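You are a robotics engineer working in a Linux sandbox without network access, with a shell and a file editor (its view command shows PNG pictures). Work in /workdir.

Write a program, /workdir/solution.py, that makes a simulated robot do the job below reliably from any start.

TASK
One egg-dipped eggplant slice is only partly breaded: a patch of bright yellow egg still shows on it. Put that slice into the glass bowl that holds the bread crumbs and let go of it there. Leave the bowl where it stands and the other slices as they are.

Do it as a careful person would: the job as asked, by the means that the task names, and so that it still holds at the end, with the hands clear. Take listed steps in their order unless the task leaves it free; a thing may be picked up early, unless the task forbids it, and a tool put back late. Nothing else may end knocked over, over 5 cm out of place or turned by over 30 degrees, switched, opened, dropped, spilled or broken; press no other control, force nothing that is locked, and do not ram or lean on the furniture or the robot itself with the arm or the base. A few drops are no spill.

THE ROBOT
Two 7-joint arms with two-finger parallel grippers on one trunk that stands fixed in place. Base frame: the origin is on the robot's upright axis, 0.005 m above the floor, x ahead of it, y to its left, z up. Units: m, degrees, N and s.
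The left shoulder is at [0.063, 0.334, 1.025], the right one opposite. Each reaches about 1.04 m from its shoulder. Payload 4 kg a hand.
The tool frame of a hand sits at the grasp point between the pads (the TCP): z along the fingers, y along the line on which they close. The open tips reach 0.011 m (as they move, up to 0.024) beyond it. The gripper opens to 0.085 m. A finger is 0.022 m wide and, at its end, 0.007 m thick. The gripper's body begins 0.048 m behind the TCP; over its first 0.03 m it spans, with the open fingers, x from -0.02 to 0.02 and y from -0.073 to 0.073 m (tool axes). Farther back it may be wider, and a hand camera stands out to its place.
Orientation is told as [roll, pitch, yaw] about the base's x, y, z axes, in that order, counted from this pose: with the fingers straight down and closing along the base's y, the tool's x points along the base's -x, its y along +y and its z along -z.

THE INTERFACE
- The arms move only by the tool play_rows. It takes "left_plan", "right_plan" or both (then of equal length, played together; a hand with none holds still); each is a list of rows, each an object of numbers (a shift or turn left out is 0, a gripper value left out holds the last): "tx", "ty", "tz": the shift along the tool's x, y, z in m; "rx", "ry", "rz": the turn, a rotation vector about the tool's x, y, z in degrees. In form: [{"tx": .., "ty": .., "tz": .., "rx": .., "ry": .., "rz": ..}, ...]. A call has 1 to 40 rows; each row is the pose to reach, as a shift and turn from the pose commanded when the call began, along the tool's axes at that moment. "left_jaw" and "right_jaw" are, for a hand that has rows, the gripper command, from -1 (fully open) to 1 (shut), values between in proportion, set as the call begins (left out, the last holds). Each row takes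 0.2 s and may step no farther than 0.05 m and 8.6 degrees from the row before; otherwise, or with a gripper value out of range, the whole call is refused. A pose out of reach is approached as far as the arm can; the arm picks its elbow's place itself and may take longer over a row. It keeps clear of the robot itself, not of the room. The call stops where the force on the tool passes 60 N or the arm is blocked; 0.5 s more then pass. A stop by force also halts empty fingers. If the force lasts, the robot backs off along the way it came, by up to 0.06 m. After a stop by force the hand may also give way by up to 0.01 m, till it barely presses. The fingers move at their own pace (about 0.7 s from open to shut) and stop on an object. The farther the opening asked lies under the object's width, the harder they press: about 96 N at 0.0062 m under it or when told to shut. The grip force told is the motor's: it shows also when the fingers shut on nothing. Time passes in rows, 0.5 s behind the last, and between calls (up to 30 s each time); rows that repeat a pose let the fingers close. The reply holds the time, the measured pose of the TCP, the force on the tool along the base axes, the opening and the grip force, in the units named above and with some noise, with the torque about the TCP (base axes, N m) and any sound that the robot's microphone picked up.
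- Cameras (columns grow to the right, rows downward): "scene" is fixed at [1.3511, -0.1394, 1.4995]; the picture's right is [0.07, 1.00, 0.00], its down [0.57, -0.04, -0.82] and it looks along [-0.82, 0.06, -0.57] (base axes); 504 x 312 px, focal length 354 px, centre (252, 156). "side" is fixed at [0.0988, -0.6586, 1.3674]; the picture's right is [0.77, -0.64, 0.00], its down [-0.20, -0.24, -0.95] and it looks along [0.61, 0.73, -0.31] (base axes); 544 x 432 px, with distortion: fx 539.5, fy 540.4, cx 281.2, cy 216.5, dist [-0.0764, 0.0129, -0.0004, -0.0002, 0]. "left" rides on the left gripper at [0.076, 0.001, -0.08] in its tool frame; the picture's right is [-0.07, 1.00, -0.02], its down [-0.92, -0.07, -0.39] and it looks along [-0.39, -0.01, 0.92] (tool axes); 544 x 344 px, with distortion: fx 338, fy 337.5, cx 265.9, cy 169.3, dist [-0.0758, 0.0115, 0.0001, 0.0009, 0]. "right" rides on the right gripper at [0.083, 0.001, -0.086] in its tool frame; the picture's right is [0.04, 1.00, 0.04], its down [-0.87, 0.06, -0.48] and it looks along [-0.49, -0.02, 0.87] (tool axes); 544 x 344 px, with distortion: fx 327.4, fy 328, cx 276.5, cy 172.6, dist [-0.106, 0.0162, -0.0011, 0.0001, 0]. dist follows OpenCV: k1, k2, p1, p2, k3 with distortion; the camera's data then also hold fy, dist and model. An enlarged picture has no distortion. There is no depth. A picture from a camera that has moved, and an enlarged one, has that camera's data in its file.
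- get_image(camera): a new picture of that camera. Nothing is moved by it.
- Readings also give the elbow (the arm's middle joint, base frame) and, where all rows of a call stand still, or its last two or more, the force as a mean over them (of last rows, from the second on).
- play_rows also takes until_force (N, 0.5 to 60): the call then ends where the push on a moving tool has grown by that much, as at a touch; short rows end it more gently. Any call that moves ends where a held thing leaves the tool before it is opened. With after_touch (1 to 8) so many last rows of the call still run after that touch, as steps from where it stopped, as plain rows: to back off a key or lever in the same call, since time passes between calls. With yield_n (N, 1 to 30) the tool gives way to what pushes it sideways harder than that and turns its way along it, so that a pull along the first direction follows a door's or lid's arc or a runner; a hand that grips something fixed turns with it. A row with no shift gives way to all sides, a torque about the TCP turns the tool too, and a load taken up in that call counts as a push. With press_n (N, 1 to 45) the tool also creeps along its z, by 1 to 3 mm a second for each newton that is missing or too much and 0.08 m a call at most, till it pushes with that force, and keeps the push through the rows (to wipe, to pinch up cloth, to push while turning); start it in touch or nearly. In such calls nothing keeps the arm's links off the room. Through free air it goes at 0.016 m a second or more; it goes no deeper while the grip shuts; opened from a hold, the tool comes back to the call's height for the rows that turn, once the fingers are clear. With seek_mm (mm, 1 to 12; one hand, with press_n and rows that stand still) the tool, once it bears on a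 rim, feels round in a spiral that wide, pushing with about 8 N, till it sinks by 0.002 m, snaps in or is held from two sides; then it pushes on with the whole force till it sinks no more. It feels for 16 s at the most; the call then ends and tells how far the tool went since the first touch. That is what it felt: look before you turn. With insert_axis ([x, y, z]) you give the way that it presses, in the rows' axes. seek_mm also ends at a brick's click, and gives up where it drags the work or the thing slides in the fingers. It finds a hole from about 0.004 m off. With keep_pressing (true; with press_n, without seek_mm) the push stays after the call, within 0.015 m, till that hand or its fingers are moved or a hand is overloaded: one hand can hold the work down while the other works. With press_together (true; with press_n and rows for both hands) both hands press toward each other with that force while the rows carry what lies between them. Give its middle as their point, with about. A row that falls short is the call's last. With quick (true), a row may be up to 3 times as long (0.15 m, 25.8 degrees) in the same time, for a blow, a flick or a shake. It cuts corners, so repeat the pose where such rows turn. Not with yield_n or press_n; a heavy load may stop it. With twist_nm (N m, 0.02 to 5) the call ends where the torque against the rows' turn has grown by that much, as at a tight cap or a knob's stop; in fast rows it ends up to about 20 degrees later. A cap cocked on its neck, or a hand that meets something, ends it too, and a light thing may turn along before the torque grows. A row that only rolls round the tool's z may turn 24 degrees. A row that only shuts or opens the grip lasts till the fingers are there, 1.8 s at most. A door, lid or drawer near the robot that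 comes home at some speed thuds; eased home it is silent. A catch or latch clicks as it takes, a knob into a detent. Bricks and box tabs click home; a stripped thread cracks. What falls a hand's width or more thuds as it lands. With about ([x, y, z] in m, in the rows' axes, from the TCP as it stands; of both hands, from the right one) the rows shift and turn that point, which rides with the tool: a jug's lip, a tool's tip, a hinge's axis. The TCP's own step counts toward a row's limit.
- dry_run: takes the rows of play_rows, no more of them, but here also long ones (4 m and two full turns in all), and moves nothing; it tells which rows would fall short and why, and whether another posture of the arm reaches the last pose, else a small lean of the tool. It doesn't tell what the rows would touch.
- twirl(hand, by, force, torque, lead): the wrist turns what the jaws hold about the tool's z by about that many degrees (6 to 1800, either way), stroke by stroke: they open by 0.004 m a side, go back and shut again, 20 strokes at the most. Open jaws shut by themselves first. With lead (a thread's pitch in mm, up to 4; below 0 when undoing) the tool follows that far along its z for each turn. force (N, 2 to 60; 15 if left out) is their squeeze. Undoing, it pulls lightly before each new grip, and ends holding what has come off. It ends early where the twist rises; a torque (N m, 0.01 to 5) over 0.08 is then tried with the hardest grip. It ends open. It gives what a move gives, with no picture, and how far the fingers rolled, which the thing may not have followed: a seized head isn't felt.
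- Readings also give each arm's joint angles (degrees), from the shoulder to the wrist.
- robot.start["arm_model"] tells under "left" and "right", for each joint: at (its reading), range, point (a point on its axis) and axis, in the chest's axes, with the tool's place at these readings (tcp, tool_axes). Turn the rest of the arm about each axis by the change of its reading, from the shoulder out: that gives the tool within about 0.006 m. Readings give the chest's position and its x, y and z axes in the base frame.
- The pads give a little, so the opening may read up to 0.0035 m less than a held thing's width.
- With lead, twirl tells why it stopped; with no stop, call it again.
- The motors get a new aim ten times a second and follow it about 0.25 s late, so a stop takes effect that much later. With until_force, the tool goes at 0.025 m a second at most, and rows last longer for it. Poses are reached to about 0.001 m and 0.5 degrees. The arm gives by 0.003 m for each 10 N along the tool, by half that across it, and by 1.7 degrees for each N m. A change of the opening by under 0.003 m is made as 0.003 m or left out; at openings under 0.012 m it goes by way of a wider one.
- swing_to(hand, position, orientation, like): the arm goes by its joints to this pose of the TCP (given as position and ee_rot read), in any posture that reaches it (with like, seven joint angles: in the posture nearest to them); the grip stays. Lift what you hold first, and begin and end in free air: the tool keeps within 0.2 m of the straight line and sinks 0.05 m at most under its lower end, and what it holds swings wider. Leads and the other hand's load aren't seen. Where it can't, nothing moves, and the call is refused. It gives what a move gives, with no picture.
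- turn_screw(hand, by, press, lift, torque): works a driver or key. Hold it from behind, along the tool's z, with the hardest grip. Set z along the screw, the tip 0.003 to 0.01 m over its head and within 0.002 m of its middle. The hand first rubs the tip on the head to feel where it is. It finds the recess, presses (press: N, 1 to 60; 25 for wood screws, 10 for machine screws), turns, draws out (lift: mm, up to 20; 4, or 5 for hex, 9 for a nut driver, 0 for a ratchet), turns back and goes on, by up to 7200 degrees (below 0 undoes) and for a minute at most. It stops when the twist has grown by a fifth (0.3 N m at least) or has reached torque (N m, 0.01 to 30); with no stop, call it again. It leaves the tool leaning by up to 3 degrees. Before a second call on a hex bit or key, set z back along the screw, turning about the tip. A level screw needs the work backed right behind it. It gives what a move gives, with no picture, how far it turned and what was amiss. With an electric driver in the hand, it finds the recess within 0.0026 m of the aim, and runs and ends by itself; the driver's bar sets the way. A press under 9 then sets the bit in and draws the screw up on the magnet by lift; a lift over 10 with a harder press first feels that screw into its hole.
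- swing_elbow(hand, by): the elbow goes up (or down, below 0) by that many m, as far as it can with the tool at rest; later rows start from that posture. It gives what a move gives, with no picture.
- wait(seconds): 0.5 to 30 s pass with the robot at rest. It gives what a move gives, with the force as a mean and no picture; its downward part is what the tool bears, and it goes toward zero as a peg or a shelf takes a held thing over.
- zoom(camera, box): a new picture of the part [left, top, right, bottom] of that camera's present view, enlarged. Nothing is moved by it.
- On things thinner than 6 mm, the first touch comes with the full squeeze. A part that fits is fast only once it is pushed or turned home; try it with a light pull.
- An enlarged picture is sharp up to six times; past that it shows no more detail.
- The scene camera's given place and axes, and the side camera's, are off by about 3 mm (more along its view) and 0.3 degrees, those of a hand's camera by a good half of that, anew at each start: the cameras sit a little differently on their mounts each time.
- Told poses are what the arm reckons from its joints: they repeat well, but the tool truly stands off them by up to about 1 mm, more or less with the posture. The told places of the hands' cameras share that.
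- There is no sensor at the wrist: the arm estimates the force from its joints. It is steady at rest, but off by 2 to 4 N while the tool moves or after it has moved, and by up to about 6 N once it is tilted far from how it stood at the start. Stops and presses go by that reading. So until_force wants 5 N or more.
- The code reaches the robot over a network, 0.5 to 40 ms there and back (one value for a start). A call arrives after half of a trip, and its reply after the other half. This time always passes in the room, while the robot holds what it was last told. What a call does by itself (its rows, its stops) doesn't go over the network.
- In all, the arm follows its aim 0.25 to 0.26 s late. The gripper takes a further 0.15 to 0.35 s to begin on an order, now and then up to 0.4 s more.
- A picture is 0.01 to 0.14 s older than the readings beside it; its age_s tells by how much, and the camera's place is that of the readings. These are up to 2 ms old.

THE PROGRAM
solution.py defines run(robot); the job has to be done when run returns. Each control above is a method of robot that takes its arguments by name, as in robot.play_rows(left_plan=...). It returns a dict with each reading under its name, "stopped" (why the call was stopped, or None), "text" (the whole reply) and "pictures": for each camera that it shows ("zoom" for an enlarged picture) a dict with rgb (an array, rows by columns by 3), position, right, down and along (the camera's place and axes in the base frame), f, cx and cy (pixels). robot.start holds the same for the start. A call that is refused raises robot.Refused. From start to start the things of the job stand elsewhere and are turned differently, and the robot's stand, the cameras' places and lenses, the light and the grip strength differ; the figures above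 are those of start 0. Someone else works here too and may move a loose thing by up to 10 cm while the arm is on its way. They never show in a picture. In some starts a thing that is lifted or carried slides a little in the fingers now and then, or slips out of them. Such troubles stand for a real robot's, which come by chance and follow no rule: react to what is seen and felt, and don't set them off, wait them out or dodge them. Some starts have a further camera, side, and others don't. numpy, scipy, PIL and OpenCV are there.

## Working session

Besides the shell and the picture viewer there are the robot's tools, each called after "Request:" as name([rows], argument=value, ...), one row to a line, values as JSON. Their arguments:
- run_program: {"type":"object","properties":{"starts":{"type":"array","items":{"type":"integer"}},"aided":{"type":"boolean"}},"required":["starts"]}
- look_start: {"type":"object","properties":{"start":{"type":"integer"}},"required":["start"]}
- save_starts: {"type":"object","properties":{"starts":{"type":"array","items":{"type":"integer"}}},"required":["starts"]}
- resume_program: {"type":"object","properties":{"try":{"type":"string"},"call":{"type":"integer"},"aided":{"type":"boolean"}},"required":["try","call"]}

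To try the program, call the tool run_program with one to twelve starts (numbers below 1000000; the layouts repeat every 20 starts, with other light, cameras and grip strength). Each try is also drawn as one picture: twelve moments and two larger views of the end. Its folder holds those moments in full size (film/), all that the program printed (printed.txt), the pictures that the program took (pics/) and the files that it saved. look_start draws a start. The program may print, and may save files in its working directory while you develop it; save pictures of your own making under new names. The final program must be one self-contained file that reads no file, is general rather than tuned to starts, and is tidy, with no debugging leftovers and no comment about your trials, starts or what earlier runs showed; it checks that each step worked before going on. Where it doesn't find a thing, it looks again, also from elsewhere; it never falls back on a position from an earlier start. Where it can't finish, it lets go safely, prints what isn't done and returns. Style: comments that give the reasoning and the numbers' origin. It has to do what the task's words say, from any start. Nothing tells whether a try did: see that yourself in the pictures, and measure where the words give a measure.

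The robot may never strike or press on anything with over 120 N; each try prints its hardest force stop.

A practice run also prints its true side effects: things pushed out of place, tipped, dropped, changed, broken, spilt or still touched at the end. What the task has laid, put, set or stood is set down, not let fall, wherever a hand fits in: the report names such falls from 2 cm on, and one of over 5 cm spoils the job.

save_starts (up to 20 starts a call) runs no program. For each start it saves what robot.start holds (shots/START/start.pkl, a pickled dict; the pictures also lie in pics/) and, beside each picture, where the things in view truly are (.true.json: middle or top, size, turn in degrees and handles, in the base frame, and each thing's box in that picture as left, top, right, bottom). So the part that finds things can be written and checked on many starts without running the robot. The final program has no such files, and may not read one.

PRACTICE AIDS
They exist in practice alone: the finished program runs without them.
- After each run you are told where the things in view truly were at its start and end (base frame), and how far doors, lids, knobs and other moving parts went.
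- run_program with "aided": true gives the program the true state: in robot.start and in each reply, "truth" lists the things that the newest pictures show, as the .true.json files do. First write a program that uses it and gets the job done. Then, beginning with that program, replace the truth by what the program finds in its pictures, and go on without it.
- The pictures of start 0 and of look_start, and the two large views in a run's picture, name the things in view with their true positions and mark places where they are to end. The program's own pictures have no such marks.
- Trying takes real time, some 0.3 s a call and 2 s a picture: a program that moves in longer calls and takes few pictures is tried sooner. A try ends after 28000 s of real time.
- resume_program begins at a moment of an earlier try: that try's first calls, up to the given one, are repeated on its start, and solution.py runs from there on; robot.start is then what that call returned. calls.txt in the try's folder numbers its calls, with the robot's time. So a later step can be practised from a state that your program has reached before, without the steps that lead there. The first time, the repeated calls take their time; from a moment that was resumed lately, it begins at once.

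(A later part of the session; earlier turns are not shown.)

```bash
cd /workdir && cat p1.py
```

```text
"""Put the partly breaded eggplant slice into the glass bowl of bread crumbs.

Both hand cameras look down on the worktop and find the slice (a pale disc with
a yellow patch) and the bowl (a grainy heap inside a rim). The work lies so far
out that a hand only gets there leaning forward, so it works with its camera on
top, and the arm is used that leans least in the bowl. The slice is soft: it is
taken by its edges with a measured squeeze and set down on the crumbs.

Lengths are in m, angles in degrees, forces in N, places in the base frame.
"""
from dataclasses import dataclass, replace

import cv2
import numpy as np
from scipy import ndimage
from scipy.spatial.transform import Rotation

UP = np.array([0.0, 0.0, 1.0])

# The hand. FINGERS_DOWN is the attitude from which orientations are counted.
FINGERS_DOWN = np.diag([-1.0, 1.0, -1.0])
FULL_OPEN = 0.085
PAD_HALF_WIDTH = 0.011

# The things' usual sizes, measured in rectified pictures. Where they are, how
# high they lie and the slice's own outline are found anew in every run.
WORKTOP = 0.92            # a kitchen worktop's usual height; only aims the search
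SLICE_RADIUS = 0.039      # an oval of about 0.073 by 0.084
SLICE_THICKNESS = 0.012
HEAP_RADIUS = 0.060
RIM_RADIUS = 0.087
RIM_HEIGHT = 0.050        # over the top of the crumbs, the bowl's reference point
# Section through the glass as (radius, height over the crumbs): inside up, outside down.
GLASS = np.array([(0.059, 0.0), (0.069, 0.015), (0.076, 0.036), (0.080, 0.050),
                  (0.087, 0.050), (0.087, 0.044), (0.082, 0.036), (0.074, 0.015),
                  (0.064, 0.0), (0.045, -0.020)])


# ---------------------------------------------------------------- geometry

def unit(v):
    return v / np.linalg.norm(v)


def heading(azimuth):
    return np.array([np.cos(np.radians(azimuth)), np.sin(np.radians(azimuth)), 0.0])


def azimuth_of(v):
    return np.degrees(np.arctan2(v[1], v[0]))


def level_distance(a, b):
    return np.linalg.norm((a - b)[..., :2], axis=-1)


def attitude(azimuth, lean):
    """Tool axes: fingers leaning from straight down toward azimuth, camera on top."""
    return Rotation.from_euler("ZYZ", [azimuth, -lean, 180], degrees=True).as_matrix() @ FINGERS_DOWN


def tip_reach(width):
    """How far the tips stand beyond the TCP: they ride on 0.057 links, from 0.011 (open) to 0.024."""
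    return 0.024 - 0.0572 + np.sqrt(0.0572 ** 2 - (width / 2 - 0.006) ** 2)


def tip_corner(width):
    """The lowest point of the leaning fingers, midway between them, in tool axes."""
    return np.array([-PAD_HALF_WIDTH, 0.0, tip_reach(width)])


def hand_boxes(width):
    """The hand as boxes (x, y and z ranges in tool axes), from its data and pictures of it."""
    tip, y = tip_reach(width), width / 2
    finger = [((-0.011, 0.011), (y, y + 0.007), (tip - 0.038, tip)),                    # pad
              ((-0.008, 0.008), (y + 0.007, y + 0.013), (tip - 0.040, tip - 0.007)),    # its back
              ((-0.014, 0.014), (y + 0.003, y + 0.018), (tip - 0.052, tip - 0.038)),    # its joint
              ((-0.014, 0.014), (y + 0.018, y + 0.031), (tip - 0.104, tip - 0.046))]    # outer link
    body = [((-0.020, 0.020), (-0.042, 0.042), (-0.102, -0.048)),
            ((-0.054, -0.031), (-0.016, 0.016), (-0.120, -0.084)),    # housing opposite the camera
            ((-0.034, 0.034), (-0.030, 0.030), (-0.160, -0.102))]
    return finger + [(x, (-b, -a), z) for x, (a, b), z in finger] + body


def hand_points(width):
    """Points 0.004 apart on the boxes' ends, sides and undersides, which can meet the bowl."""
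    points = []
    for box in hand_boxes(width):
        ticks = [np.linspace(a, b, int(np.ceil((b - a) / 0.004)) + 1) for a, b in box]
        solid = np.stack(np.meshgrid(*ticks, indexing="ij"), -1)
        shell = np.ones(solid.shape[:3], bool)
        shell[1:, 1:-1, :-1] = False
        points.append(solid[shell])
    return np.concatenate(points)


def glass_distances():
    """Distance to the glass by (height + 0.1, radius), in cells of a millimetre."""
    air = np.ones((300, 300), np.uint8)
    cv2.fillPoly(air, [np.round((GLASS + (0, 0.1)) * 1000).astype(np.int32)], 0)
    return ndimage.distance_transform_edt(air) / 1000


GLASS_DISTANCES = glass_distances()


@dataclass
class Bowl:
    middle: np.ndarray    # of the crumbs' top
    scale: float          # its size against the usual one

    def gap(self, points):
        """The least distance of these points from the glass."""
        local = (points - self.middle) * (1000 / self.scale)
        rows = np.clip(np.round(local[:, 2] + 100), 0, 299).astype(int)
        columns = np.clip(np.round(np.hypot(local[:, 0], local[:, 1])), 0, 299).astype(int)
        return GLASS_DISTANCES[rows, columns].min()

    def holds(self, point):
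        return (level_distance(point, self.middle) < HEAP_RADIUS
                and abs(point[2] - self.middle[2]) < RIM_HEIGHT)


@dataclass
class Slice:
    middle: np.ndarray    # of its upper face
    axes: np.ndarray      # columns: two directions in that face, and its normal
    outline: np.ndarray   # from the middle, in those axes


# ---------------------------------------------------------------- seeing

ANGLES = np.linspace(0, 2 * np.pi, 90, endpoint=False)
SPOKES = np.c_[np.cos(ANGLES), np.sin(ANGLES), np.zeros(len(ANGLES))]
LEVEL = np.eye(3)


class View:
    """A picture that is read at points in space.

    Colours are kept as logarithms, so that their differences don't depend on the
    camera's brightness or colour cast.
    """

    def __init__(self, picture):
        self.picture = picture
        self.eye = np.asarray(picture["position"], float)
        self.axes = np.array([picture["right"], picture["down"], picture["along"]], float)
        self.colour = np.log(np.asarray(picture["rgb"], np.float32) + 8)
        self.free = np.ones(self.colour.shape[:2], np.uint8)

    def pixels(self, points):
        pic = self.picture
        local = (points - self.eye) @ self.axes.T
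        depth = np.maximum(local[..., 2], 0.001)
        x, y = local[..., 0] / depth, local[..., 1] / depth
        k1, k2, p1, p2, k3 = pic.get("dist", np.zeros(5))
        rr = np.minimum(x * x + y * y, 2.0)    # the lens model holds only inside the picture
        bend = 1 + rr * (k1 + rr * (k2 + rr * k3))
        u = pic["cx"] + pic["f"] * (x * bend + 2 * p1 * x * y + p2 * (rr + 2 * x * x))
        v = pic["cy"] + pic.get("fy", pic["f"]) * (y * bend + p1 * (rr + 2 * y * y) + 2 * p2 * x * y)
        return np.clip(np.stack([u, v], -1) - 0.5, -9999, 9999).astype(np.float32)

    def hide(self, corners):
        """Leave out what lies behind this convex body, and 10 px round it for the camera's error."""
        hull = cv2.convexHull(self.pixels(corners).astype(np.int32))
        cv2.fillConvexPoly(self.free, hull, 0)
        cv2.polylines(self.free, [hull], True, 0, 20)

    def sample(self, points):
        """The colours at a table of points, and which of the points are in sight."""
        at = self.pixels(points)
        return (cv2.remap(self.colour, at, None, cv2.INTER_LINEAR, borderMode=cv2.BORDER_REPLICATE),
                cv2.remap(self.free, at, None, cv2.INTER_NEAREST) > 0)

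    def at_height(self, point, z):
        """The point at height z on the line of sight through this one."""
        return self.eye + (point - self.eye) * (z - self.eye[2]) / (point[2] - self.eye[2])


def square(half, step):
    """A level square of points round the origin."""
    ticks = np.arange(-round(half / step), round(half / step) + 1) * step
    x, y = np.meshgrid(ticks, ticks)
    return np.stack([x, y, np.zeros_like(x)], -1)


def blur(image, sigma):
    return cv2.GaussianBlur(image, (0, 0), sigma)


def brightness(colour):
    """Green alone: in it, egg and breading are equally bright."""
    return np.ascontiguousarray(colour[..., 1])


def yellowness(colour):
    return (colour[..., 0] + colour[..., 1]) / 2 - colour[..., 2]


def peaks(score, count, apart):
    """Cells of the highest local maxima, best first."""
    rows, columns = np.nonzero((score == ndimage.maximum_filter(score, apart)) & (score > 0.02))
    best = np.argsort(-score[rows, columns])[:count]
    return list(zip(rows[best], columns[best]))


def edge_field(image, seen, faint):
    """Gradients as complex numbers, levelled off above `faint` so that no one edge outweighs the rest."""
    down, right = np.gradient(image)
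    gradient = right + 1j * down
    return gradient / (abs(gradient) + faint) * ndimage.binary_erosion(seen, iterations=2)


def ring_mean(field, radius, spread, order=0):
    """The field's mean on a ring round each cell; order 1 or 2 takes the radial part of its direction."""
    half = int(radius + 3 * spread)
    y, x = np.mgrid[-half:half + 1, -half:half + 1]
    ring = np.exp(-0.5 * ((np.hypot(x, y) - radius) / spread) ** 2)
    ring = ring / ring.sum() * np.exp(1j * order * np.arctan2(y, x))
    return sum(cv2.filter2D(part(field).astype(np.float32), -1, part(ring).astype(np.float32),
                            borderType=cv2.BORDER_CONSTANT) for part in (np.real, np.imag))


def best_loop(gain):
    """For gains by (spoke, radius): the best way round that changes by a cell a spoke at most."""
    total, moves = np.zeros(gain.shape[1]), []
    for row in np.tile(gain, (3, 1)):    # of three laps, the middle one closes on itself
        padded = np.pad(total, 1, constant_values=-np.inf)
        choices = np.stack([padded[:-2], padded[1:-1], padded[2:]])
        moves.append(choices.argmax(0) - 1)
        total = choices.max(0) + row
    path = [total.argmax()]
    for move in moves[:0:-1]:
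        path.append(path[-1] + move[path[-1]])
    return np.array(path[::-1][len(gain):2 * len(gain)])


def trace(view, middle, axes, radius, insideness, stiffness):
    """Follow the edge of a roundish thing, where insideness(colour) falls off outward.

    Gives its middle, its outline from there and the share of it that showed as an
    edge, or None. Stiffness holds the outline to a circle.
    """
    radii = np.arange(radius - 0.016, radius + 0.016, 0.0005)
    waves = np.column_stack([np.ones(len(ANGLES))]
                            + [wave(k * ANGLES) for k in (1, 2, 3) for wave in (np.cos, np.sin)])
    spokes = np.arange(len(ANGLES))
    for _ in range(2):
        colour, seen = view.sample(middle + (SPOKES[:, None] * radii[:, None]) @ axes.T)
        smooth = ndimage.gaussian_filter(insideness(colour), (0.7, 1.5), mode=("wrap", "nearest"))
        seen = ndimage.binary_erosion(seen, np.ones((1, 5)), border_value=1)
        fall = -2 * np.gradient(smooth, axis=1) * seen    # per mm
        path = best_loop(fall / (abs(fall) + 0.08))
        sharp = fall[spokes, path] > 0.015
        if sharp.mean() < 0.45:
            return None
        prior = np.diag(stiffness * np.array([0, 0, 0, 1, 1, 6, 6]))
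        fit = waves @ np.linalg.solve(waves[sharp].T @ waves[sharp] + prior,
                                      waves[sharp].T @ radii[path][sharp])
        centroid = 2 / 3 * (fit ** 3) @ SPOKES / (fit ** 2).sum()
        middle, outline = middle + axes @ centroid, SPOKES * fit[:, None] - centroid
    return middle, outline, sharp.mean()


def egg_contrast(view, disc):
    """How much yellower a patch of this disc is than the rest; 0 unless it looks like the slice."""
    inner = np.sqrt(np.linspace(0.01, 0.8, 30))    # rings of equal area, short of the edge
    colour, seen = view.sample(disc.middle + (disc.outline[:, None] * inner[:, None]) @ disc.axes.T)
    if seen.mean() < 0.5:
        return 0.0
    yellow, bright = yellowness(colour)[seen], brightness(colour)[seen]
    plain, most = np.percentile(yellow, [25, 90])
    egg = yellow > (plain + most) / 2
    # The patch covers about a third of the slice, and the whole face is evenly bright.
    if (not 0.15 < egg.mean() < 0.6 or np.ptp(np.percentile(bright, [10, 90])) > 0.4
            or abs(np.median(bright[egg]) - np.median(bright[~egg])) > 0.15):
        return 0.0
    return most - plain


def slices_in(view, around, half, axes=LEVEL):
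    """Discs of the slice's size with a yellow patch, in the plane through `around`, plainest first."""
    step = 0.002
    points = around + square(half + 0.05, step) @ axes.T
    colour, seen = view.sample(points)
    roundness = -ring_mean(edge_field(blur(brightness(colour), 1), seen, 0.04), SLICE_RADIUS / step, 2, 1)
    found = []
    for cell in peaks(roundness, 20 if half > 0.2 else 6, 15):
        traced = trace(view, points[cell], axes, SLICE_RADIUS, brightness, 0.3)
        if traced is None:
            continue
        disc = Slice(traced[0], axes, traced[1])
        size = np.linalg.norm(disc.outline, axis=1).mean() / SLICE_RADIUS
        contrast = egg_contrast(view, disc)
        # Raw and fully breaded slices stay under 0.1; the egg patch gives 0.2 to 0.6.
        if 0.82 < size < 1.18 and contrast > 0.15:
            found.append((contrast * roundness[cell] * traced[2] ** 2, disc))
    return [disc for _, disc in sorted(found, key=lambda pair: -pair[0])]


def rim_near(view, middle, within):
    """The best fit of the rim near a bowl's supposed middle: (its middle, its strength from 0 to 1)."""
    step = 0.001
    offsets = square(within + 0.1, step)
    colour, seen = view.sample(middle + RIM_HEIGHT * UP + offsets)
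    edges = edge_field(blur(colour.mean(-1), 1), seen, 0.013)
    # Glass shows as thin lines, bright or dark: squaring makes both flanks of a line count.
    radius = (RIM_RADIUS - 0.003) / step
    score = ring_mean(edges ** 2, radius, 2.5, 2) / np.maximum(ring_mean(seen, radius, 2.5), 0.3)
    score[np.linalg.norm(offsets, axis=-1) > within] = -1
    best = np.unravel_index(score.argmax(), score.shape)
    return middle + offsets[best], score[best]


def heap_at(view, middle):
    """Trace the heap of crumbs by its colour: (its middle, its radius), or None."""
    colour, seen = view.sample(middle + square(0.03, 0.001))
    if seen.mean() < 0.5:
        return None
    crumb = np.median(colour[seen], axis=0)

    def likeness(sampled):
        # The grains' shadows change the brightness much more than the hue.
        off = blur(sampled, 1.5) - crumb
        light = off.mean(-1)
        hue = np.linalg.norm(off - light[..., None], axis=-1)
        return 1 / (1 + (hue / 0.05) ** 2 + (light / 0.2) ** 2)

    traced = trace(view, middle, LEVEL, HEAP_RADIUS, likeness, 100)
    return traced and (traced[0], np.linalg.norm(traced[1], axis=1).mean())


def heaps_in(view, around, half):
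    """Middles of round, grainy heaps with a glass rim over them, plainest first."""
    step = 0.001
    points = around + square(half + 0.06, step)
    colour, seen = view.sample(points)
    bright = brightness(colour)
    # Grains about 4 mm wide vary in every direction, wood and edges only in one.
    down, right = np.gradient(blur(bright, 1) - blur(bright, 3))
    xx, xy, yy = blur(right * right, 4), blur(right * down, 4), blur(down * down, 4)
    grain = np.maximum(0, (xx + yy) / 2 - np.hypot((xx - yy) / 2, xy))
    # Breaded slices are grainy too, but too small to fill the heap's disc without their edges.
    coarse = np.hypot(*np.gradient(blur(bright, 4)))
    crumby = seen * grain / (grain + 0.005 ** 2) / (1 + (coarse / 0.015) ** 2)
    crumby = cv2.resize(crumby.astype(np.float32), None, fx=0.25, fy=0.25, interpolation=cv2.INTER_AREA)
    filled = np.minimum.reduce([ring_mean(crumby, radius / 0.004, 1.2) for radius in (0.015, 0.032, 0.047)])
    found = []
    for row, column in peaks(filled, 5, 15):
        heap = heap_at(view, points[0, 0] + step * np.array([4 * column + 1.5, 4 * row + 1.5, 0]))
        if heap and 0.82 < heap[1] / HEAP_RADIUS < 1.18:
            rim = rim_near(view, heap[0], 0.012)[1]
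            if filled[row, column] > 0.3 and rim > 0.2:
                found.append((filled[row, column] ** 2 * rim, heap[0]))
    return [middle for _, middle in sorted(found, key=lambda pair: -pair[0])]


def detail(colour):
    """Speckles, grains and the egg patch's border, without the shading."""
    layers = np.dstack([brightness(colour), 0.5 * yellowness(colour)])
    return blur(layers, 1) - blur(layers, 4)


def match(first, second, middle, axes, half, slack):
    """Find the first view's square round `middle` in the second: (its place in that plane, the correlation)."""
    pattern, seen = first.sample(middle + square(half, 0.001) @ axes.T)
    offsets = square(half + slack, 0.001) @ axes.T
    field, field_seen = second.sample(middle + offsets)
    noise = np.random.default_rng(0).normal(0, 0.02, field.shape[:2] + (2,))    # what is hidden matches nothing
    field = np.where(field_seen[..., None], detail(field), noise).astype(np.float32)
    fit = cv2.matchTemplate(field, detail(pattern) * seen[..., None], cv2.TM_CCOEFF_NORMED)
    row, column = np.unravel_index(fit.argmax(), fit.shape)
    return middle + offsets[row + len(pattern) // 2, column + len(pattern) // 2], fit[row, column]


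def triangulate(first, second, middle, half, axes=LEVEL):
    """Where the textured face truly lies that the first view shows at `middle`, or None."""
    for slack in (0.05, 0.008):
        twin, fit = match(first, second, middle, axes, half, slack)
        rays = np.column_stack([unit(middle - first.eye), -unit(twin - second.eye)])
        lengths = np.linalg.lstsq(rays, second.eye - first.eye, rcond=None)[0]
        miss = second.eye - first.eye - rays @ lengths
        middle = first.eye + lengths[0] * rays[:, 0]
        # Each camera is off by about 2 mm, so true lines of sight pass within 12 mm.
        if np.linalg.norm(miss) > 0.012 or abs(middle[2] - WORKTOP) > 0.12:
            return None
    return middle if fit > 0.3 else None


def face_axes(first, second, middle):
    """How the slice lies: level, unless a sloping plane makes two views agree clearly better."""
    def fit(tilt):
        axes = Rotation.from_rotvec([*tilt, 0], degrees=True).as_matrix()
        return match(first, second, middle, axes, 0.025, 0.03)[1]

    tilt = np.zeros(2)
    for step, count in ((10, 3), (3, 2)):
        ticks = step * np.arange(-count, count + 1)
        tilt = max((tilt + (a, b) for a in ticks for b in ticks), key=fit)
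    if np.linalg.norm(tilt) < 6 or fit(tilt) < fit((0, 0)) + 0.08:
        return LEVEL
    return Rotation.from_rotvec([*tilt, 0], degrees=True).as_matrix()


def partners(view, views):
    """The other views that stand far enough off to give a depth, newest first."""
    return [other for other in views[::-1] if level_distance(other.eye, view.eye) > 0.1]


def locate_slice(views, around, half):
    for view in views[::-1]:
        for disc in slices_in(view, around, half)[:2]:
            for other in partners(view, views):
                axes = face_axes(view, other, disc.middle)
                middle = triangulate(view, other, disc.middle, 0.025, axes)
                if middle is not None:
                    for sharper in slices_in(view, middle, 0.01, axes):
                        return sharper
    return None


def locate_bowl(views, around, half):
    # The nearer a camera is to being over the bowl, the less glass it looks through.
    sightings = [(view, middle) for view in views for middle in heaps_in(view, around, half)[:1]]
    for view, middle in sorted(sightings, key=lambda pair: level_distance(pair[0].eye, pair[1])):
        for other in partners(view, views):
            place = triangulate(view, other, middle, 0.038)
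            heap = place is not None and heap_at(view, place)
            if heap:
                return Bowl(heap[0], np.clip(heap[1] / HEAP_RADIUS, 0.94, 1.06))
    return None
```

```bash
cd /workdir && cat p2.py
```

```text
# ---------------------------------------------------------------- the arms

class Setback(Exception):
    """A step didn't work; the job begins again with a fresh look."""


class Unfinished(Exception):
    """The job can't be done."""


@dataclass
class Pose:
    place: np.ndarray
    axes: np.ndarray

    def shifted(self, by):
        return Pose(self.place + by, self.axes)

    def carry(self, points):
        """Points given in the tool's axes, in the base frame."""
        return self.place + points @ self.axes.T


class Arm:
    def __init__(self, robot, name):
        self.robot, self.name = robot, name
        self.side = 1 if name == "left" else -1
        self.readings = robot.start
        self.commanded = self.pose
        self.opening = FULL_OPEN

        model = robot.start["arm_model"][name]
        shoulder, elbow, wrist = np.array(model["point"])[1::2]
        self.shoulder = robot.start["chest position"] + shoulder @ np.array(robot.start["chest axes"])
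        self.hand_length = np.linalg.norm(model["tcp"] - wrist)
        # 98.7 % of the full stretch leaves the elbow bent by about 18 degrees.
        self.stretch = 0.987 * (np.linalg.norm(elbow - shoulder) + np.linalg.norm(wrist - elbow))

        camera = robot.start["pictures"].get(name) or robot.get_image(camera=name)["pictures"][name]
        self.lens = (camera["position"] - self.pose.place) @ self.pose.axes
        self.sight = camera["along"] @ self.pose.axes

    def reading(self, what):
        return self.readings[f"{self.name}_{what}"]

    @property
    def pose(self):
        turn = Rotation.from_euler("xyz", self.reading("ee_rot"), degrees=True)
        return Pose(np.array(self.reading("position")), turn.as_matrix() @ FINGERS_DOWN)

    @property
    def squeeze(self):
        return self.reading("finger_force")

    @property
    def holding(self):
        return self.squeeze > 0.9    # empty fingers read up to 0.5

    def reaches(self, pose):
        wrist = pose.place - self.hand_length * pose.axes[:, 2]
        return np.linalg.norm(wrist - self.shoulder) < self.stretch

    def note(self, reply, goal):
        """Rows count from the commanded pose, which stays with the tool where a move ends short."""
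        self.readings = reply
        there = not reply["stopped"] and np.linalg.norm(self.pose.place - goal.place) < 0.004
        self.commanded = goal if there else self.pose

    def move(self, goal, speed=0.15, until_force=None):
        """Go straight to a pose, and tell whether the tool got there unstopped."""
        start = self.commanded
        shift = (goal.place - start.place) @ start.axes
        turn = Rotation.from_matrix(start.axes.T @ goal.axes).as_rotvec(degrees=True)
        # Rows last 0.2 s. Eased in and out, the longest is 1.5 times the mean.
        count = np.ceil(max(np.linalg.norm(shift) / (0.2 * speed), np.linalg.norm(turn) / 4))
        along = np.linspace(0, 1, int(np.clip(count, 1, 39)) + 1)[1:]
        rows = [dict(zip(("tx", "ty", "tz", "rx", "ry", "rz"), (share * np.r_[shift, turn]).tolist()))
                for share in [*(along ** 2 * (3 - 2 * along)), 1.0]]
        guard = {"until_force": until_force} if until_force else {}
        self.note(self.robot.play_rows(**{f"{self.name}_plan": rows}, **guard), goal)
        return not self.readings["stopped"] and np.linalg.norm(self.pose.place - goal.place) < 0.008

    def swing(self, goal):
        """Go by the joints, into the posture with the elbow up and the rolling joints near their middles."""
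        bearing = -self.side * azimuth_of(goal.place - self.shoulder)
        turn = Rotation.from_matrix(goal.axes @ FINGERS_DOWN).as_euler("xyz", degrees=True)
        self.note(self.robot.swing_to(hand=self.name, position=goal.place.tolist(), orientation=turn.tolist(),
                                      like=[float(bearing), 15, 0, 75, 0, 45, 0]), goal)

    def set_opening(self, width):
        self.opening = min(width, FULL_OPEN)
        reply = self.robot.play_rows(**{f"{self.name}_plan": [{}] * 3,
                                        f"{self.name}_jaw": float(1 - 2 * self.opening / FULL_OPEN)})
        self.note(reply, self.commanded)
        if reply["stopped"]:    # cut short, so the fingers may still be moving
            self.readings = self.robot.wait(seconds=0.8)

    def look(self):
        view = View(self.robot.get_image(camera=self.name)["pictures"][self.name])
        for box in hand_boxes(self.reading("grip_width")):
            corners = np.stack(np.meshgrid(*box), -1).reshape(-1, 3)
            if corners[:, 2].min() > -0.05:    # the rest lies behind the picture's lower edge
                view.hide(self.pose.carry(corners))
        return view

    def viewpoint(self, eye, target):
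        """The pose that has this hand's camera at `eye`, looking at `target`."""
        axes = attitude(0, 45)
        aim, _ = Rotation.align_vectors([unit(target - eye)], [axes @ self.sight])
        axes = aim.as_matrix() @ axes
        return Pose(eye - axes @ self.lens, axes)

    def rest_pose(self):
        """Ahead of its own shoulder, short of the worktop and out of the other arm's way."""
        return Pose(self.shoulder + (0.48, 0.06 * self.side, 0.2), attitude(0, 45))


# ---------------------------------------------------------------- planning

LEAST_LEAN = 28        # with less, the hand gains no room in the bowl
MOST_LEAN = 62         # from 67 on, the housing under the hand is as low as the fingertips
SQUASH = 0.010         # what the slice gives at the squeeze wanted (0.3 to 0.6 N a mm)
TIP_CLEARANCE = 0.0015
RELEASE_OPENING = 0.079    # frees the slice by 3 mm a side, with the finger links still narrow
GLASS_MARGIN = 0.005
CARRY_HEIGHT = RIM_HEIGHT + 0.016    # of the fingertips over the crumbs; low, in case the slice slips


@dataclass
class Grasp:
    azimuth: float
    lean: float
    width: float
    pose: Pose    # with the slice squeezed

    @property
    def corner(self):
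        return tip_corner(self.width - SQUASH)


def tips_at(point, axes, corner):
    return Pose(point - axes @ corner, axes)


def grasp_of(disc, azimuth, lean):
    across = disc.outline @ heading(azimuth + 90)
    width = np.ptp(across)
    # A leaning pad meets the slice's edge with a triangle, about 0.006 high at the edge's
    # middle. That has to be centred on the slice's weight, or the slice swings in the grip.
    slope = np.tan(np.radians(lean))
    local = ((across.max() + across.min()) / 2 * heading(azimuth + 90)
             + 0.003 * (slope - 1 / slope) * heading(azimuth)
             + (TIP_CLEARANCE - SLICE_THICKNESS) * UP)
    pose = tips_at(disc.middle + disc.axes @ local, disc.axes @ attitude(azimuth, lean),
                   tip_corner(width - SQUASH))
    return Grasp(azimuth, lean, width, pose)


def bowl_pose(arm, bowl, beyond, height, least_lean):
    """The steepest pose in reach with the fingertips that far beyond the bowl's middle
    and that high over the crumbs: (pose, lean), or None."""
    azimuth = azimuth_of(bowl.middle - arm.shoulder)
    point = bowl.middle + beyond * heading(azimuth) + height * UP
    for lean in range(least_lean, MOST_LEAN + 1):
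        pose = tips_at(point, attitude(azimuth, lean), tip_corner(RELEASE_OPENING - 0.016))
        if arm.reaches(pose):
            return pose, lean
    return None


@dataclass
class Release:
    beyond: float
    height: float
    lean: float
    pose: Pose


def plan_release(arm, bowl):
    """The lowest pose in the bowl at which the hand clears the glass, shut or open; or None."""
    hand = np.concatenate([hand_points(RELEASE_OPENING), hand_points(RELEASE_OPENING - 0.016)])
    for height in np.arange(0.001, 0.04, 0.002):
        options = []
        # Going past the middle takes the hand off the near rim; the heap leaves the slice 0.018.
        for beyond in (0.0, 0.004, 0.008, 0.012):
            found = bowl_pose(arm, bowl, beyond, height, LEAST_LEAN)
            if found:
                options.append((bowl.gap(found[0].carry(hand)), Release(beyond, height, found[1], found[0])))
        if options:
            gap, release = max(options, key=lambda option: option[0])
            if gap >= GLASS_MARGIN:
                return release
    return None


def plan_grasp(arm, disc, bowl, blocked):
    """This arm's best grasp, with the set-down in mind: (cost, grasp), or None.

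    `blocked` lists (middle, azimuth) of grasps at which the fingers didn't get down.
    """
    release = plan_release(arm, bowl)
    over = release and bowl_pose(arm, bowl, release.beyond, CARRY_HEIGHT, 42)
    if not over:
        return None
    hand = hand_points(FULL_OPEN)
    lift = max(bowl.middle[2] + CARRY_HEIGHT + SLICE_THICKNESS - disc.middle[2], 0.04) * UP
    options = []
    for azimuth in range(-75, 76, 3):
        # Beginning at the lean needed over the bowl, the slice is carried level.
        grasps = (grasp_of(disc, azimuth, lean) for lean in range(over[1], MOST_LEAN + 1))
        grasp = next((one for one in grasps if arm.reaches(one.pose.shifted(lift))), None)
        if grasp is None or grasp.width > FULL_OPEN - 0.005:
            continue
        gap = bowl.gap(grasp.pose.carry(hand))
        if gap < 0.002:
            continue
        # In mm of fall. Width counts most: off its narrow way the oval turns in the grip.
        cost = (1000 * (release.height + 3 * grasp.width + max(0, 0.012 - gap))
                + 0.2 * (grasp.lean - release.lean) + 0.1 * grasp.lean
                + sum(max(0, 30 - abs(azimuth - tried)) for middle, tried in blocked
                      if level_distance(middle, disc.middle) < 0.02))
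        options.append((cost, grasp))
    return min(options, key=lambda option: option[0], default=None)


# ---------------------------------------------------------------- the job

ATTEMPTS = 7
TOUCH = 7              # the force reading is off by up to 4 while the tool moves
FIRM = 3.8             # the slice slides out under about 2 ...
TOO_FIRM = 5.0         # ... and keeps a dent from about 7 on
JAW_STEP = 0.0032      # the jaws make no step under 0.003


class Job:
    def __init__(self, robot):
        self.arms = [Arm(robot, "left"), Arm(robot, "right")]
        self.arm = None          # the one at work
        self.bowl = None
        self.taken_from = None   # the pose at which the slice in the hand was gripped
        self.blocked = []

    def do(self):
        self.turn_cameras_up()
        for attempt in range(ATTEMPTS + 1):
            disc = self.survey()
            if self.bowl.holds(disc.middle):
                return
            if attempt == ATTEMPTS:
                raise Unfinished(f"{ATTEMPTS} attempts failed")
            try:
                grasp, outline = self.pick_up(disc)
                self.set_down(grasp, outline)
            except Setback as setback:
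                print(f"Looking again: {setback}.")
            self.withdraw()

    def turn_cameras_up(self):
        for arm in self.arms:    # apart first, as the cameras swing wide
            arm.move(replace(arm.rest_pose().shifted((-0.1, 0, 0)), axes=arm.commanded.axes))
        for arm in self.arms:
            arm.swing(arm.rest_pose())
            if arm.reading("grip_width") < FULL_OPEN - 0.002:
                arm.set_opening(FULL_OPEN)

    def survey(self):
        """Find the bowl and the slice with both hand cameras, from one station after another."""
        # The stations cover the band of the worktop that a leaning hand reaches.
        stations = [(0.86, 0), (0.86, 0.17), (0.86, -0.17), (0.76, -0.06), (0.96, 0.06)]
        views, disc, bowl = [], None, None
        for x, y in stations:
            target = np.array([x, y, WORKTOP])
            # The arm that moves outward goes first, so the hands stay apart.
            for arm in sorted(self.arms, key=lambda arm: arm.side * (arm.pose.place[1] - y)):
                arm.move(arm.viewpoint(target + (-0.13, 0.15 * arm.side, 0.41), target))
            views += [arm.look() for arm in self.arms]
            bowl = bowl or locate_bowl(views, target, 0.45) or self.covered_bowl(views)
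            disc = disc or (bowl and self.slice_in(bowl, views)) or locate_slice(views, target, 0.45)
            if bowl and disc:
                self.bowl = bowl
                return disc
        raise Unfinished(f"the {'partly breaded slice' if bowl else 'bowl of crumbs'} wasn't found")

    def covered_bowl(self, views):
        """With the slice on its crumbs, the bowl is known by its rim, near where it stood."""
        if self.bowl is None:
            return None
        view = min(views, key=lambda view: level_distance(view.eye, self.bowl.middle))
        middle, strength = rim_near(view, self.bowl.middle, 0.11)
        return replace(self.bowl, middle=middle) if strength > 0.25 else None

    @staticmethod
    def slice_in(bowl, views):
        sightings = (disc for view in views for disc in slices_in(view, bowl.middle + SLICE_THICKNESS * UP, 0.04))
        return next((disc for disc in sightings if bowl.holds(disc.middle)), None)

    def pick_up(self, disc):
        """Grip and lift the slice. Gives the grasp and the slice's outline in the tool's axes."""
        plans = [(plan_grasp(arm, disc, self.bowl, self.blocked), arm) for arm in self.arms]
        plans = [(*plan, arm) for plan, arm in plans if plan]
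        if not plans:
            raise Unfinished("no arm can both take the slice where it lies and reach into the bowl")
        _, grasp, self.arm = min(plans, key=lambda plan: plan[0])
        for arm in self.arms:
            if arm is not self.arm:
                arm.move(arm.rest_pose())

        disc, grasp, view = self.line_up(disc, grasp)
        disc, grasp = self.straddle(disc, grasp, view)
        self.grip(grasp)
        self.taken_from = self.arm.commanded
        outline = (disc.middle + disc.outline @ disc.axes.T - grasp.pose.place) @ grasp.pose.axes

        tips = self.taken_from.carry(grasp.corner)
        tips[2] = max(tips[2] + 0.02, self.bowl.middle[2] + CARRY_HEIGHT)
        self.carry_to(tips_at(tips, attitude(grasp.azimuth, grasp.lean), grasp.corner), 0.06)
        return grasp, outline

    def line_up(self, disc, grasp):
        """Look at the slice from close by, and follow it if it was moved meanwhile."""
        for _ in range(4):
            # From 0.07 short of the slice, all of it shows beyond the fingers.
            self.arm.move(grasp.pose.shifted(0.07 * (UP - heading(grasp.azimuth))))
            view = self.arm.look()
            seen = slices_in(view, disc.middle, 0.13, disc.axes)
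            plan = seen and plan_grasp(self.arm, seen[0], self.bowl, self.blocked)
            if not plan:
                break
            moved = level_distance(seen[0].middle, disc.middle)
            disc, grasp = seen[0], plan[1]
            if moved < 0.015:
                return disc, grasp, view
        raise Setback("the slice isn't where it was")

    def straddle(self, disc, grasp, view):
        """Bring the open fingers down on both sides of the slice, finding the height by touch."""
        arm, normal, ahead = self.arm, disc.axes[:, 2], disc.axes @ heading(grasp.azimuth)
        # The cameras' height may be 0.008 off, so stop well over the slice for a last look.
        if not arm.move(grasp.pose.shifted(0.018 * normal), 0.08):
            raise Setback("the way to the slice is barred")
        front = disc.middle + 0.015 * ahead    # the part that is still in the picture
        twin, fit = match(view, arm.look(), front, disc.axes, 0.018, 0.02)
        if fit < 0.3 or abs((twin - front) @ grasp.pose.axes[:, 1]) > 0.003 or abs((twin - front) @ ahead) > 0.01:
            raise Setback("the slice isn't between the fingers")

        expected = disc.middle - SLICE_THICKNESS * normal
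        for _ in range(2):    # a stop that comes too high may be the reading's error
            arm.move(grasp.pose.shifted(-0.022 * normal), 0.013, until_force=TOUCH)
            error = (arm.pose.carry(tip_corner(FULL_OPEN)) - expected) @ normal
            if error < 0.006:
                break
        else:
            self.blocked.append((disc.middle, grasp.azimuth))
            raise Setback("the fingers met something before they were down")

        if disc.axes is LEVEL:
            # The same two views gave both heights, so the touch corrects the bowl's too.
            self.bowl = replace(self.bowl, middle=self.bowl.middle + error * UP)
            middle = view.at_height(disc.middle, disc.middle[2] + error)
            disc = (slices_in(view, middle, 0.01) or [replace(disc, middle=middle)])[0]
        else:
            disc = replace(disc, middle=disc.middle + error * normal)
        grasp = grasp_of(disc, grasp.azimuth, grasp.lean)
        arm.move(grasp.pose, 0.03)
        return disc, grasp

    def grip(self, grasp):
        """Shut step by step, till the squeeze holds the slice but stays short of denting it."""
        arm = self.arm
        arm.set_opening(grasp.width - 0.001)
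        while arm.squeeze < FIRM and arm.opening > 0.74 * grasp.width:
            # The slice gets about half as stiff again as it has been on average.
            stiffness = 1.5 * arm.squeeze / max(grasp.width - arm.opening, JAW_STEP)
            step = min(JAW_STEP, (TOO_FIRM - arm.squeeze) / max(stiffness, 1))
            narrower = arm.opening - step
            if step < JAW_STEP:    # a short step is made by way of a wider opening
                arm.set_opening(arm.opening + JAW_STEP)
            arm.set_opening(narrower)
        if arm.squeeze < 2:
            raise Setback("the fingers got no hold on the slice")

    def carry_to(self, pose, speed):
        for _ in range(3):
            arrived = self.arm.move(pose, speed)
            if not self.arm.holding:
                raise Setback("the slice slipped out of the fingers")
            if arrived:
                return
        raise Setback("the arm was stopped with the slice")

    def set_down(self, grasp, outline):
        arm = self.arm
        release = self.centre_over_bowl(grasp, outline)
        # Briskly to where the hand is still well clear of the glass, then feeling the way.
        self.carry_to(release.pose.shifted(0.018 * UP), 0.06)
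        arm.move(release.pose, 0.015, until_force=TOUCH)
        if arm.pose.place[2] - release.pose.place[2] > 0.008:
            arm.move(release.pose, 0.015, until_force=TOUCH)
        self.taken_from = None
        arm.set_opening(max(RELEASE_OPENING, grasp.width + 0.004))

    def centre_over_bowl(self, grasp, outline):
        """Carry the slice over the bowl, and check by the rim that the bowl is still there."""
        arm = self.arm
        for _ in range(4):
            release = plan_release(arm, self.bowl)
            over = release and bowl_pose(arm, self.bowl, release.beyond, CARRY_HEIGHT, grasp.lean)
            if not over:
                break
            self.carry_to(over[0], 0.12)
            view = arm.look()
            view.hide(arm.pose.carry(outline))
            _, here = rim_near(view, self.bowl.middle, 0.006)
            middle, best = rim_near(view, self.bowl.middle, 0.11)
            if best < 0.2:
                break
            if here > 0.85 * best:
                return release
            self.bowl = replace(self.bowl, middle=middle)
        raise Setback("the bowl isn't where it was")

    def withdraw(self):
        """Lay back a slice that is still in the hand, and take the hand straight up and out."""
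        arm = self.arm
        if arm is None:
            return
        if self.taken_from is not None and arm.holding:
            height = self.bowl.middle[2] + CARRY_HEIGHT + 0.03
            arm.move(arm.commanded.shifted((height - arm.commanded.place[2]) * UP), 0.06)
            arm.move(self.taken_from.shifted((height - self.taken_from.place[2]) * UP), 0.12)
            arm.move(self.taken_from, 0.03, until_force=TOUCH)
        self.taken_from = None
        if arm.opening < RELEASE_OPENING:
            arm.set_opening(RELEASE_OPENING + JAW_STEP)
        # Drawing back a little on the way up keeps the pose in reach.
        back = -heading(azimuth_of(arm.commanded.place - arm.shoulder))
        arm.move(arm.commanded.shifted(0.07 * UP + 0.018 * back), 0.06)
        arm.move(arm.commanded.shifted(0.1 * UP + 0.08 * back))
        arm.set_opening(FULL_OPEN)
        arm.move(arm.rest_pose())
        self.arm = None


def run(robot):
    job = Job(robot)
    try:
        job.do()
        print("Done: the partly breaded slice lies in the bowl of crumbs.")
    except (Unfinished, robot.Refused) as reason:
        print(f"Not done: the slice wasn't seen in the bowl of crumbs; {reason}.")
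        try:
            job.withdraw()
        except robot.Refused as refusal:
            print(f"The hand couldn't be withdrawn: {refusal}.")
```

```bash
cd /workdir && cat solution.py; ls; ls runs; cat pr.sh
```

```text
import pickle
import numpy as np
from scipy.spatial.transform import Rotation as Rot
R0=np.diag([-1.,1,-1])
def rot_of(e): return Rot.from_euler('xyz',e,degrees=True).as_matrix()@R0
def eul_of(R): return Rot.from_matrix(R@R0).as_euler('xyz',degrees=True).tolist()
def att(az,tilt): return Rot.from_euler('ZYZ',[az,-tilt,180],degrees=True).as_matrix()@R0
def tip(w): return 0.024-0.0572+np.sqrt(0.0572**2-(w/2-0.006)**2)
UP=np.array([0,0,1.])
SH={'left':np.array([.063,.334,1.025]),'right':np.array([.063,-.329,1.025])}
def lean(H,P,az,lim=0.724):
    for t in range(15,80):
        if np.linalg.norm(P-0.3095*att(az,t)[:,2]-SH[H])<lim: return t
    return 80
def run(robot):
    log=[]; st={'r':robot.start}
    def keep(n,r):
        log.append((n,r))
        if 'time' in r: st['r']=r
        if r['stopped']: print(n,r['stopped'][:70])
        return r
    def go(H,n,P,R,step=0.03,hold=0,**kw):
        p=np.array(st['r'][H+'_position']); r=rot_of(st['r'][H+'_ee_rot'])
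        d=r.T@(P-p); a=Rot.from_matrix(r.T@R).as_rotvec(degrees=True)
        k=int(max(1,np.ceil(np.linalg.norm(d)/step),np.ceil(np.linalg.norm(a)/6)))
        rows=[dict(zip(('tx','ty','tz','rx','ry','rz'),map(float,np.r_[d,a]*min(1,i/k)))) for i in range(1,k+1+hold)]
        return keep(n,robot.play_rows(**{H+'_plan':rows},**kw))
    def jaw(H,w): return keep('jaw%.4f'%w,robot.play_rows(**{H+'_plan':[{}]*3,H+'_jaw':1-2*w/0.085}))
    def truth(r):
        T={t['name']:t for t in r['truth']}
        return np.array(T['egg-dipped eggplant slice']['centre']),T['egg-dipped eggplant slice']['yaw'],np.array(T['crumb bowl']['top'])
    keep('start',robot.start)
    for H,sg in (('left',1),('right',-1)):
        keep('swing',robot.swing_to(hand=H,position=[0.70,0.17*sg,1.22],orientation=eul_of(att(-12*sg,45))))
    for H in SH: r=keep('survey_'+H,robot.get_image(camera=H))
    s,yaw,b=truth(r)
    H='right'; az=np.degrees(np.arctan2(*(b-SH[H])[1::-1])); f=np.array([np.cos(np.radians(az)),np.sin(np.radians(az)),0])
    go('left','away',np.array([0.6,0.36,1.22]),att(-12,45))
    for n,back,up in (('bowl_far',0.08,0.19),('bowl_near',0.0,0.11)):
        P=b-back*f+up*UP; go(H,'m',P,att(az,max(40,lean(H,P,az))),hold=1); r=keep(n,robot.get_image(camera=H))
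    go(H,'m',P+0.08*UP-0.1*f,att(az,45)); go(H,'away',np.array([0.6,-0.36,1.22]),att(12,45))
    s,yaw,b=truth(r)
    H='left'; az=yaw-90+3; f=np.array([np.cos(np.radians(az)),np.sin(np.radians(az)),0])
    t=max(42,lean(H,s+0.09*UP,az)); R=att(az,t)
    go(H,'m',s-0.06*f+0.10*UP,R,hold=1); r=keep('slice_far',robot.get_image(camera=H)); s,yaw,b=truth(r)
    az=yaw-90+3; t=max(42,lean(H,s+0.09*UP,az)); R=att(az,t)
    P=s-0.006*UP-R@[-0.011,0,tip(0.070)]
    go(H,'m',P+0.035*UP,R,hold=2); r=keep('slice_near',robot.get_image(camera=H))
    if np.linalg.norm(truth(r)[0]-s)<0.003:
        r=go(H,'touch',P-0.012*UP,R,step=0.003,until_force=6)
        P=np.array(r[H+'_position'])+0.0055*UP
        go(H,'back',P,R,hold=2)
        out=[]
        for w in 0.0735-0.0031*np.arange(6):
            r=jaw(H,w); out.append((r[H+'_grip_width'],r[H+'_finger_force']))
            if r[H+'_finger_force']>3.4: break
        print(out)
        keep('held',robot.get_image(camera=H))
        r=go(H,'lift',P+0.07*UP,R,step=0.015); keep('lifted',robot.get_image(camera=H)); print('lifted',r[H+'_finger_force'])
        r=go(H,'down',P+0.001*UP,R,step=0.015); print('down',r[H+'_finger_force']); jaw(H,0.085)
        go(H,'lift',P+0.07*UP,R)
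    pickle.dump(log,open('log.pkl','wb'))
main.py
mont.py
p1.py
p2.py
pics
pr.sh
runs
shots
solution.py
start0
tmp
vis.py
002_start0
003_start0
004_start0
005_start0
006_start0
007_start1
007_start10
007_start2
007_start3
007_start4
007_start5
007_start6
007_start7
007_start8
007_start9
sed -e "s/\[\"\(right\|left\) joints allow.*//" -e "s/'name': 'egg-dipped eggplant slice', //" -e "s/'size': \[0.073, 0.084, 0.012\], //" -e "s/the force on the tool changed.*tool got//" $1/printed.txt | grep -v "_z "
```

```bash
cd /workdir && cp solution.py tmp/collect.py && cat > dbg.py <<'EOF'


# ---- development logging (not part of the final file)
_run = run


def run(robot):
    import pickle, sys, time, traceback
    log = [("start", {}, robot.start, [])]
    lines = []

    class Proxy:
        start = robot.start
        Refused = robot.Refused

        def __getattr__(self, name):
            def call(**kw):
                where, f = [], sys._getframe(1)
                while f and f.f_code.co_name != "run":
                    where.append(f.f_code.co_name); f = f.f_back
                where = where[::-1][1:]
                try:
                    r = getattr(robot, name)(**kw)
                except robot.Refused as e:
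                    lines.append(f"{len(log)} {'/'.join(where)} REFUSED {e}")
                    raise
                log.append((name, kw, r, where))
                h = kw.get("hand") or kw.get("camera") or ("left" if "left_plan" in kw else "right")
                if "time" in r and h in ("left", "right"):
                    lines.append(f"{len(log)-1} t={r['time']:.1f} {'/'.join(where)} {h} p={np.round(r[h+'_position'],4).tolist()} e={r[h+'_ee_rot']} F={r[h+'_force']} w={r[h+'_grip_width']} g={r[h+'_finger_force']} {(r['stopped'] or '')[:90]}")
                else:
                    lines.append(f"{len(log)-1} {'/'.join(where)} {name} {h}")
                return r
            return call
    t0 = time.process_time()
    try:
        _run(Proxy())
    except Exception:
        print(traceback.format_exc()[-900:])
    print("cpu %.0f" % (time.process_time() - t0))
    open("trace.txt", "w").write("\n".join(lines) + "\n")
    pickle.dump(log, open("log.pkl", "wb"))
EOF
cat > mk.sh <<'EOF'
cd /workdir && cat p1.py p2.py > main.py && cat main.py dbg.py > solution.py && python3 -c "import solution"
EOF
sh mk.sh; cat tmp/t2.py; cat mont.py
```

```text
import sys,pickle,time; sys.path.insert(0,'/workdir')
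import p1
from p1 import *
np.set_printoptions(precision=1,suppress=True,linewidth=150)
outs=[]
for i in range(1,11):
    L=dict(pickle.load(open(f'runs/007_start{i}/log.pkl','rb')))
    tr={t['name']:t for t in L['start']['truth']}; s=np.array(tr['egg-dipped eggplant slice']['centre'])+.006*UP; b=np.array(tr['crumb bowl']['top'])+.015*UP
    V={n:View(list(L[n]['pictures'].values())[0]) for n in ('survey_left','survey_right','bowl_far','bowl_near','slice_far','slice_near')}
    vs=[V['survey_left'],V['survey_right']]; c=np.array([.9,0,WORKTOP])
    t=time.time(); S=locate_slice(vs,c,.45); t1=time.time()-t; B=locate_bowl(vs,c,.45); t2=time.time()-t-t1
    print(i,'S',S and (S.middle-s)*1000,S.axes is LEVEL,'%.2f'%match(vs[1],vs[0],s,LEVEL,.025,.008)[1],'B',B and (B.middle-b)*1000,B and '%.3f'%B.scale,'%.2f'%match(vs[1],vs[0],b,LEVEL,.038,.008)[1],[[int(1000*level_distance(h,b)) for h in heaps_in(v,c,.45)] for v in vs],'rim',*[f'{(r[0]-b)[:2]*1000} {r[1]:.2f}' for r in (rim_near(V[n],b,.03) for n in ('survey_left','survey_right','bowl_near'))],'t %.1f %.1f'%(t1,t2))
    d=slices_in(V['slice_far'],s,.02)[0]
    o=d.outline@Rotation.from_euler('z',-tr['egg-dipped eggplant slice']['yaw'],degrees=True).as_matrix().T
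    outs.append(np.interp(ANGLES,np.arctan2(o[:,1],o[:,0]),np.hypot(o[:,0],o[:,1]),period=2*np.pi))
o=SPOKES*np.mean(outs,0)[:,None]; np.save('tmp/outline.npy',o)
print([(a,round(1000*float(np.ptp(o@heading(a))),1)) for a in range(-40,100,10)])
import sys,cv2,numpy as np
def mont(ims,cols,out,scale=1):
    h=max(i.shape[0] for i in ims); w=max(i.shape[1] for i in ims)
    ims=[cv2.copyMakeBorder(i,0,h-i.shape[0],0,w-i.shape[1],0) for i in ims]
    while len(ims)%cols: ims.append(ims[0]*0)
    m=np.vstack([np.hstack(ims[j:j+cols]) for j in range(0,len(ims),cols)])
    if scale!=1: m=cv2.resize(m,None,fx=scale,fy=scale,interpolation=cv2.INTER_AREA if scale<1 else cv2.INTER_CUBIC)
    cv2.imwrite(out,m)
if __name__=='__main__':
    mont([cv2.imread(f) for f in sys.argv[3:]],int(sys.argv[1]),'/workdir/tmp/m.png',float(sys.argv[2]))
```

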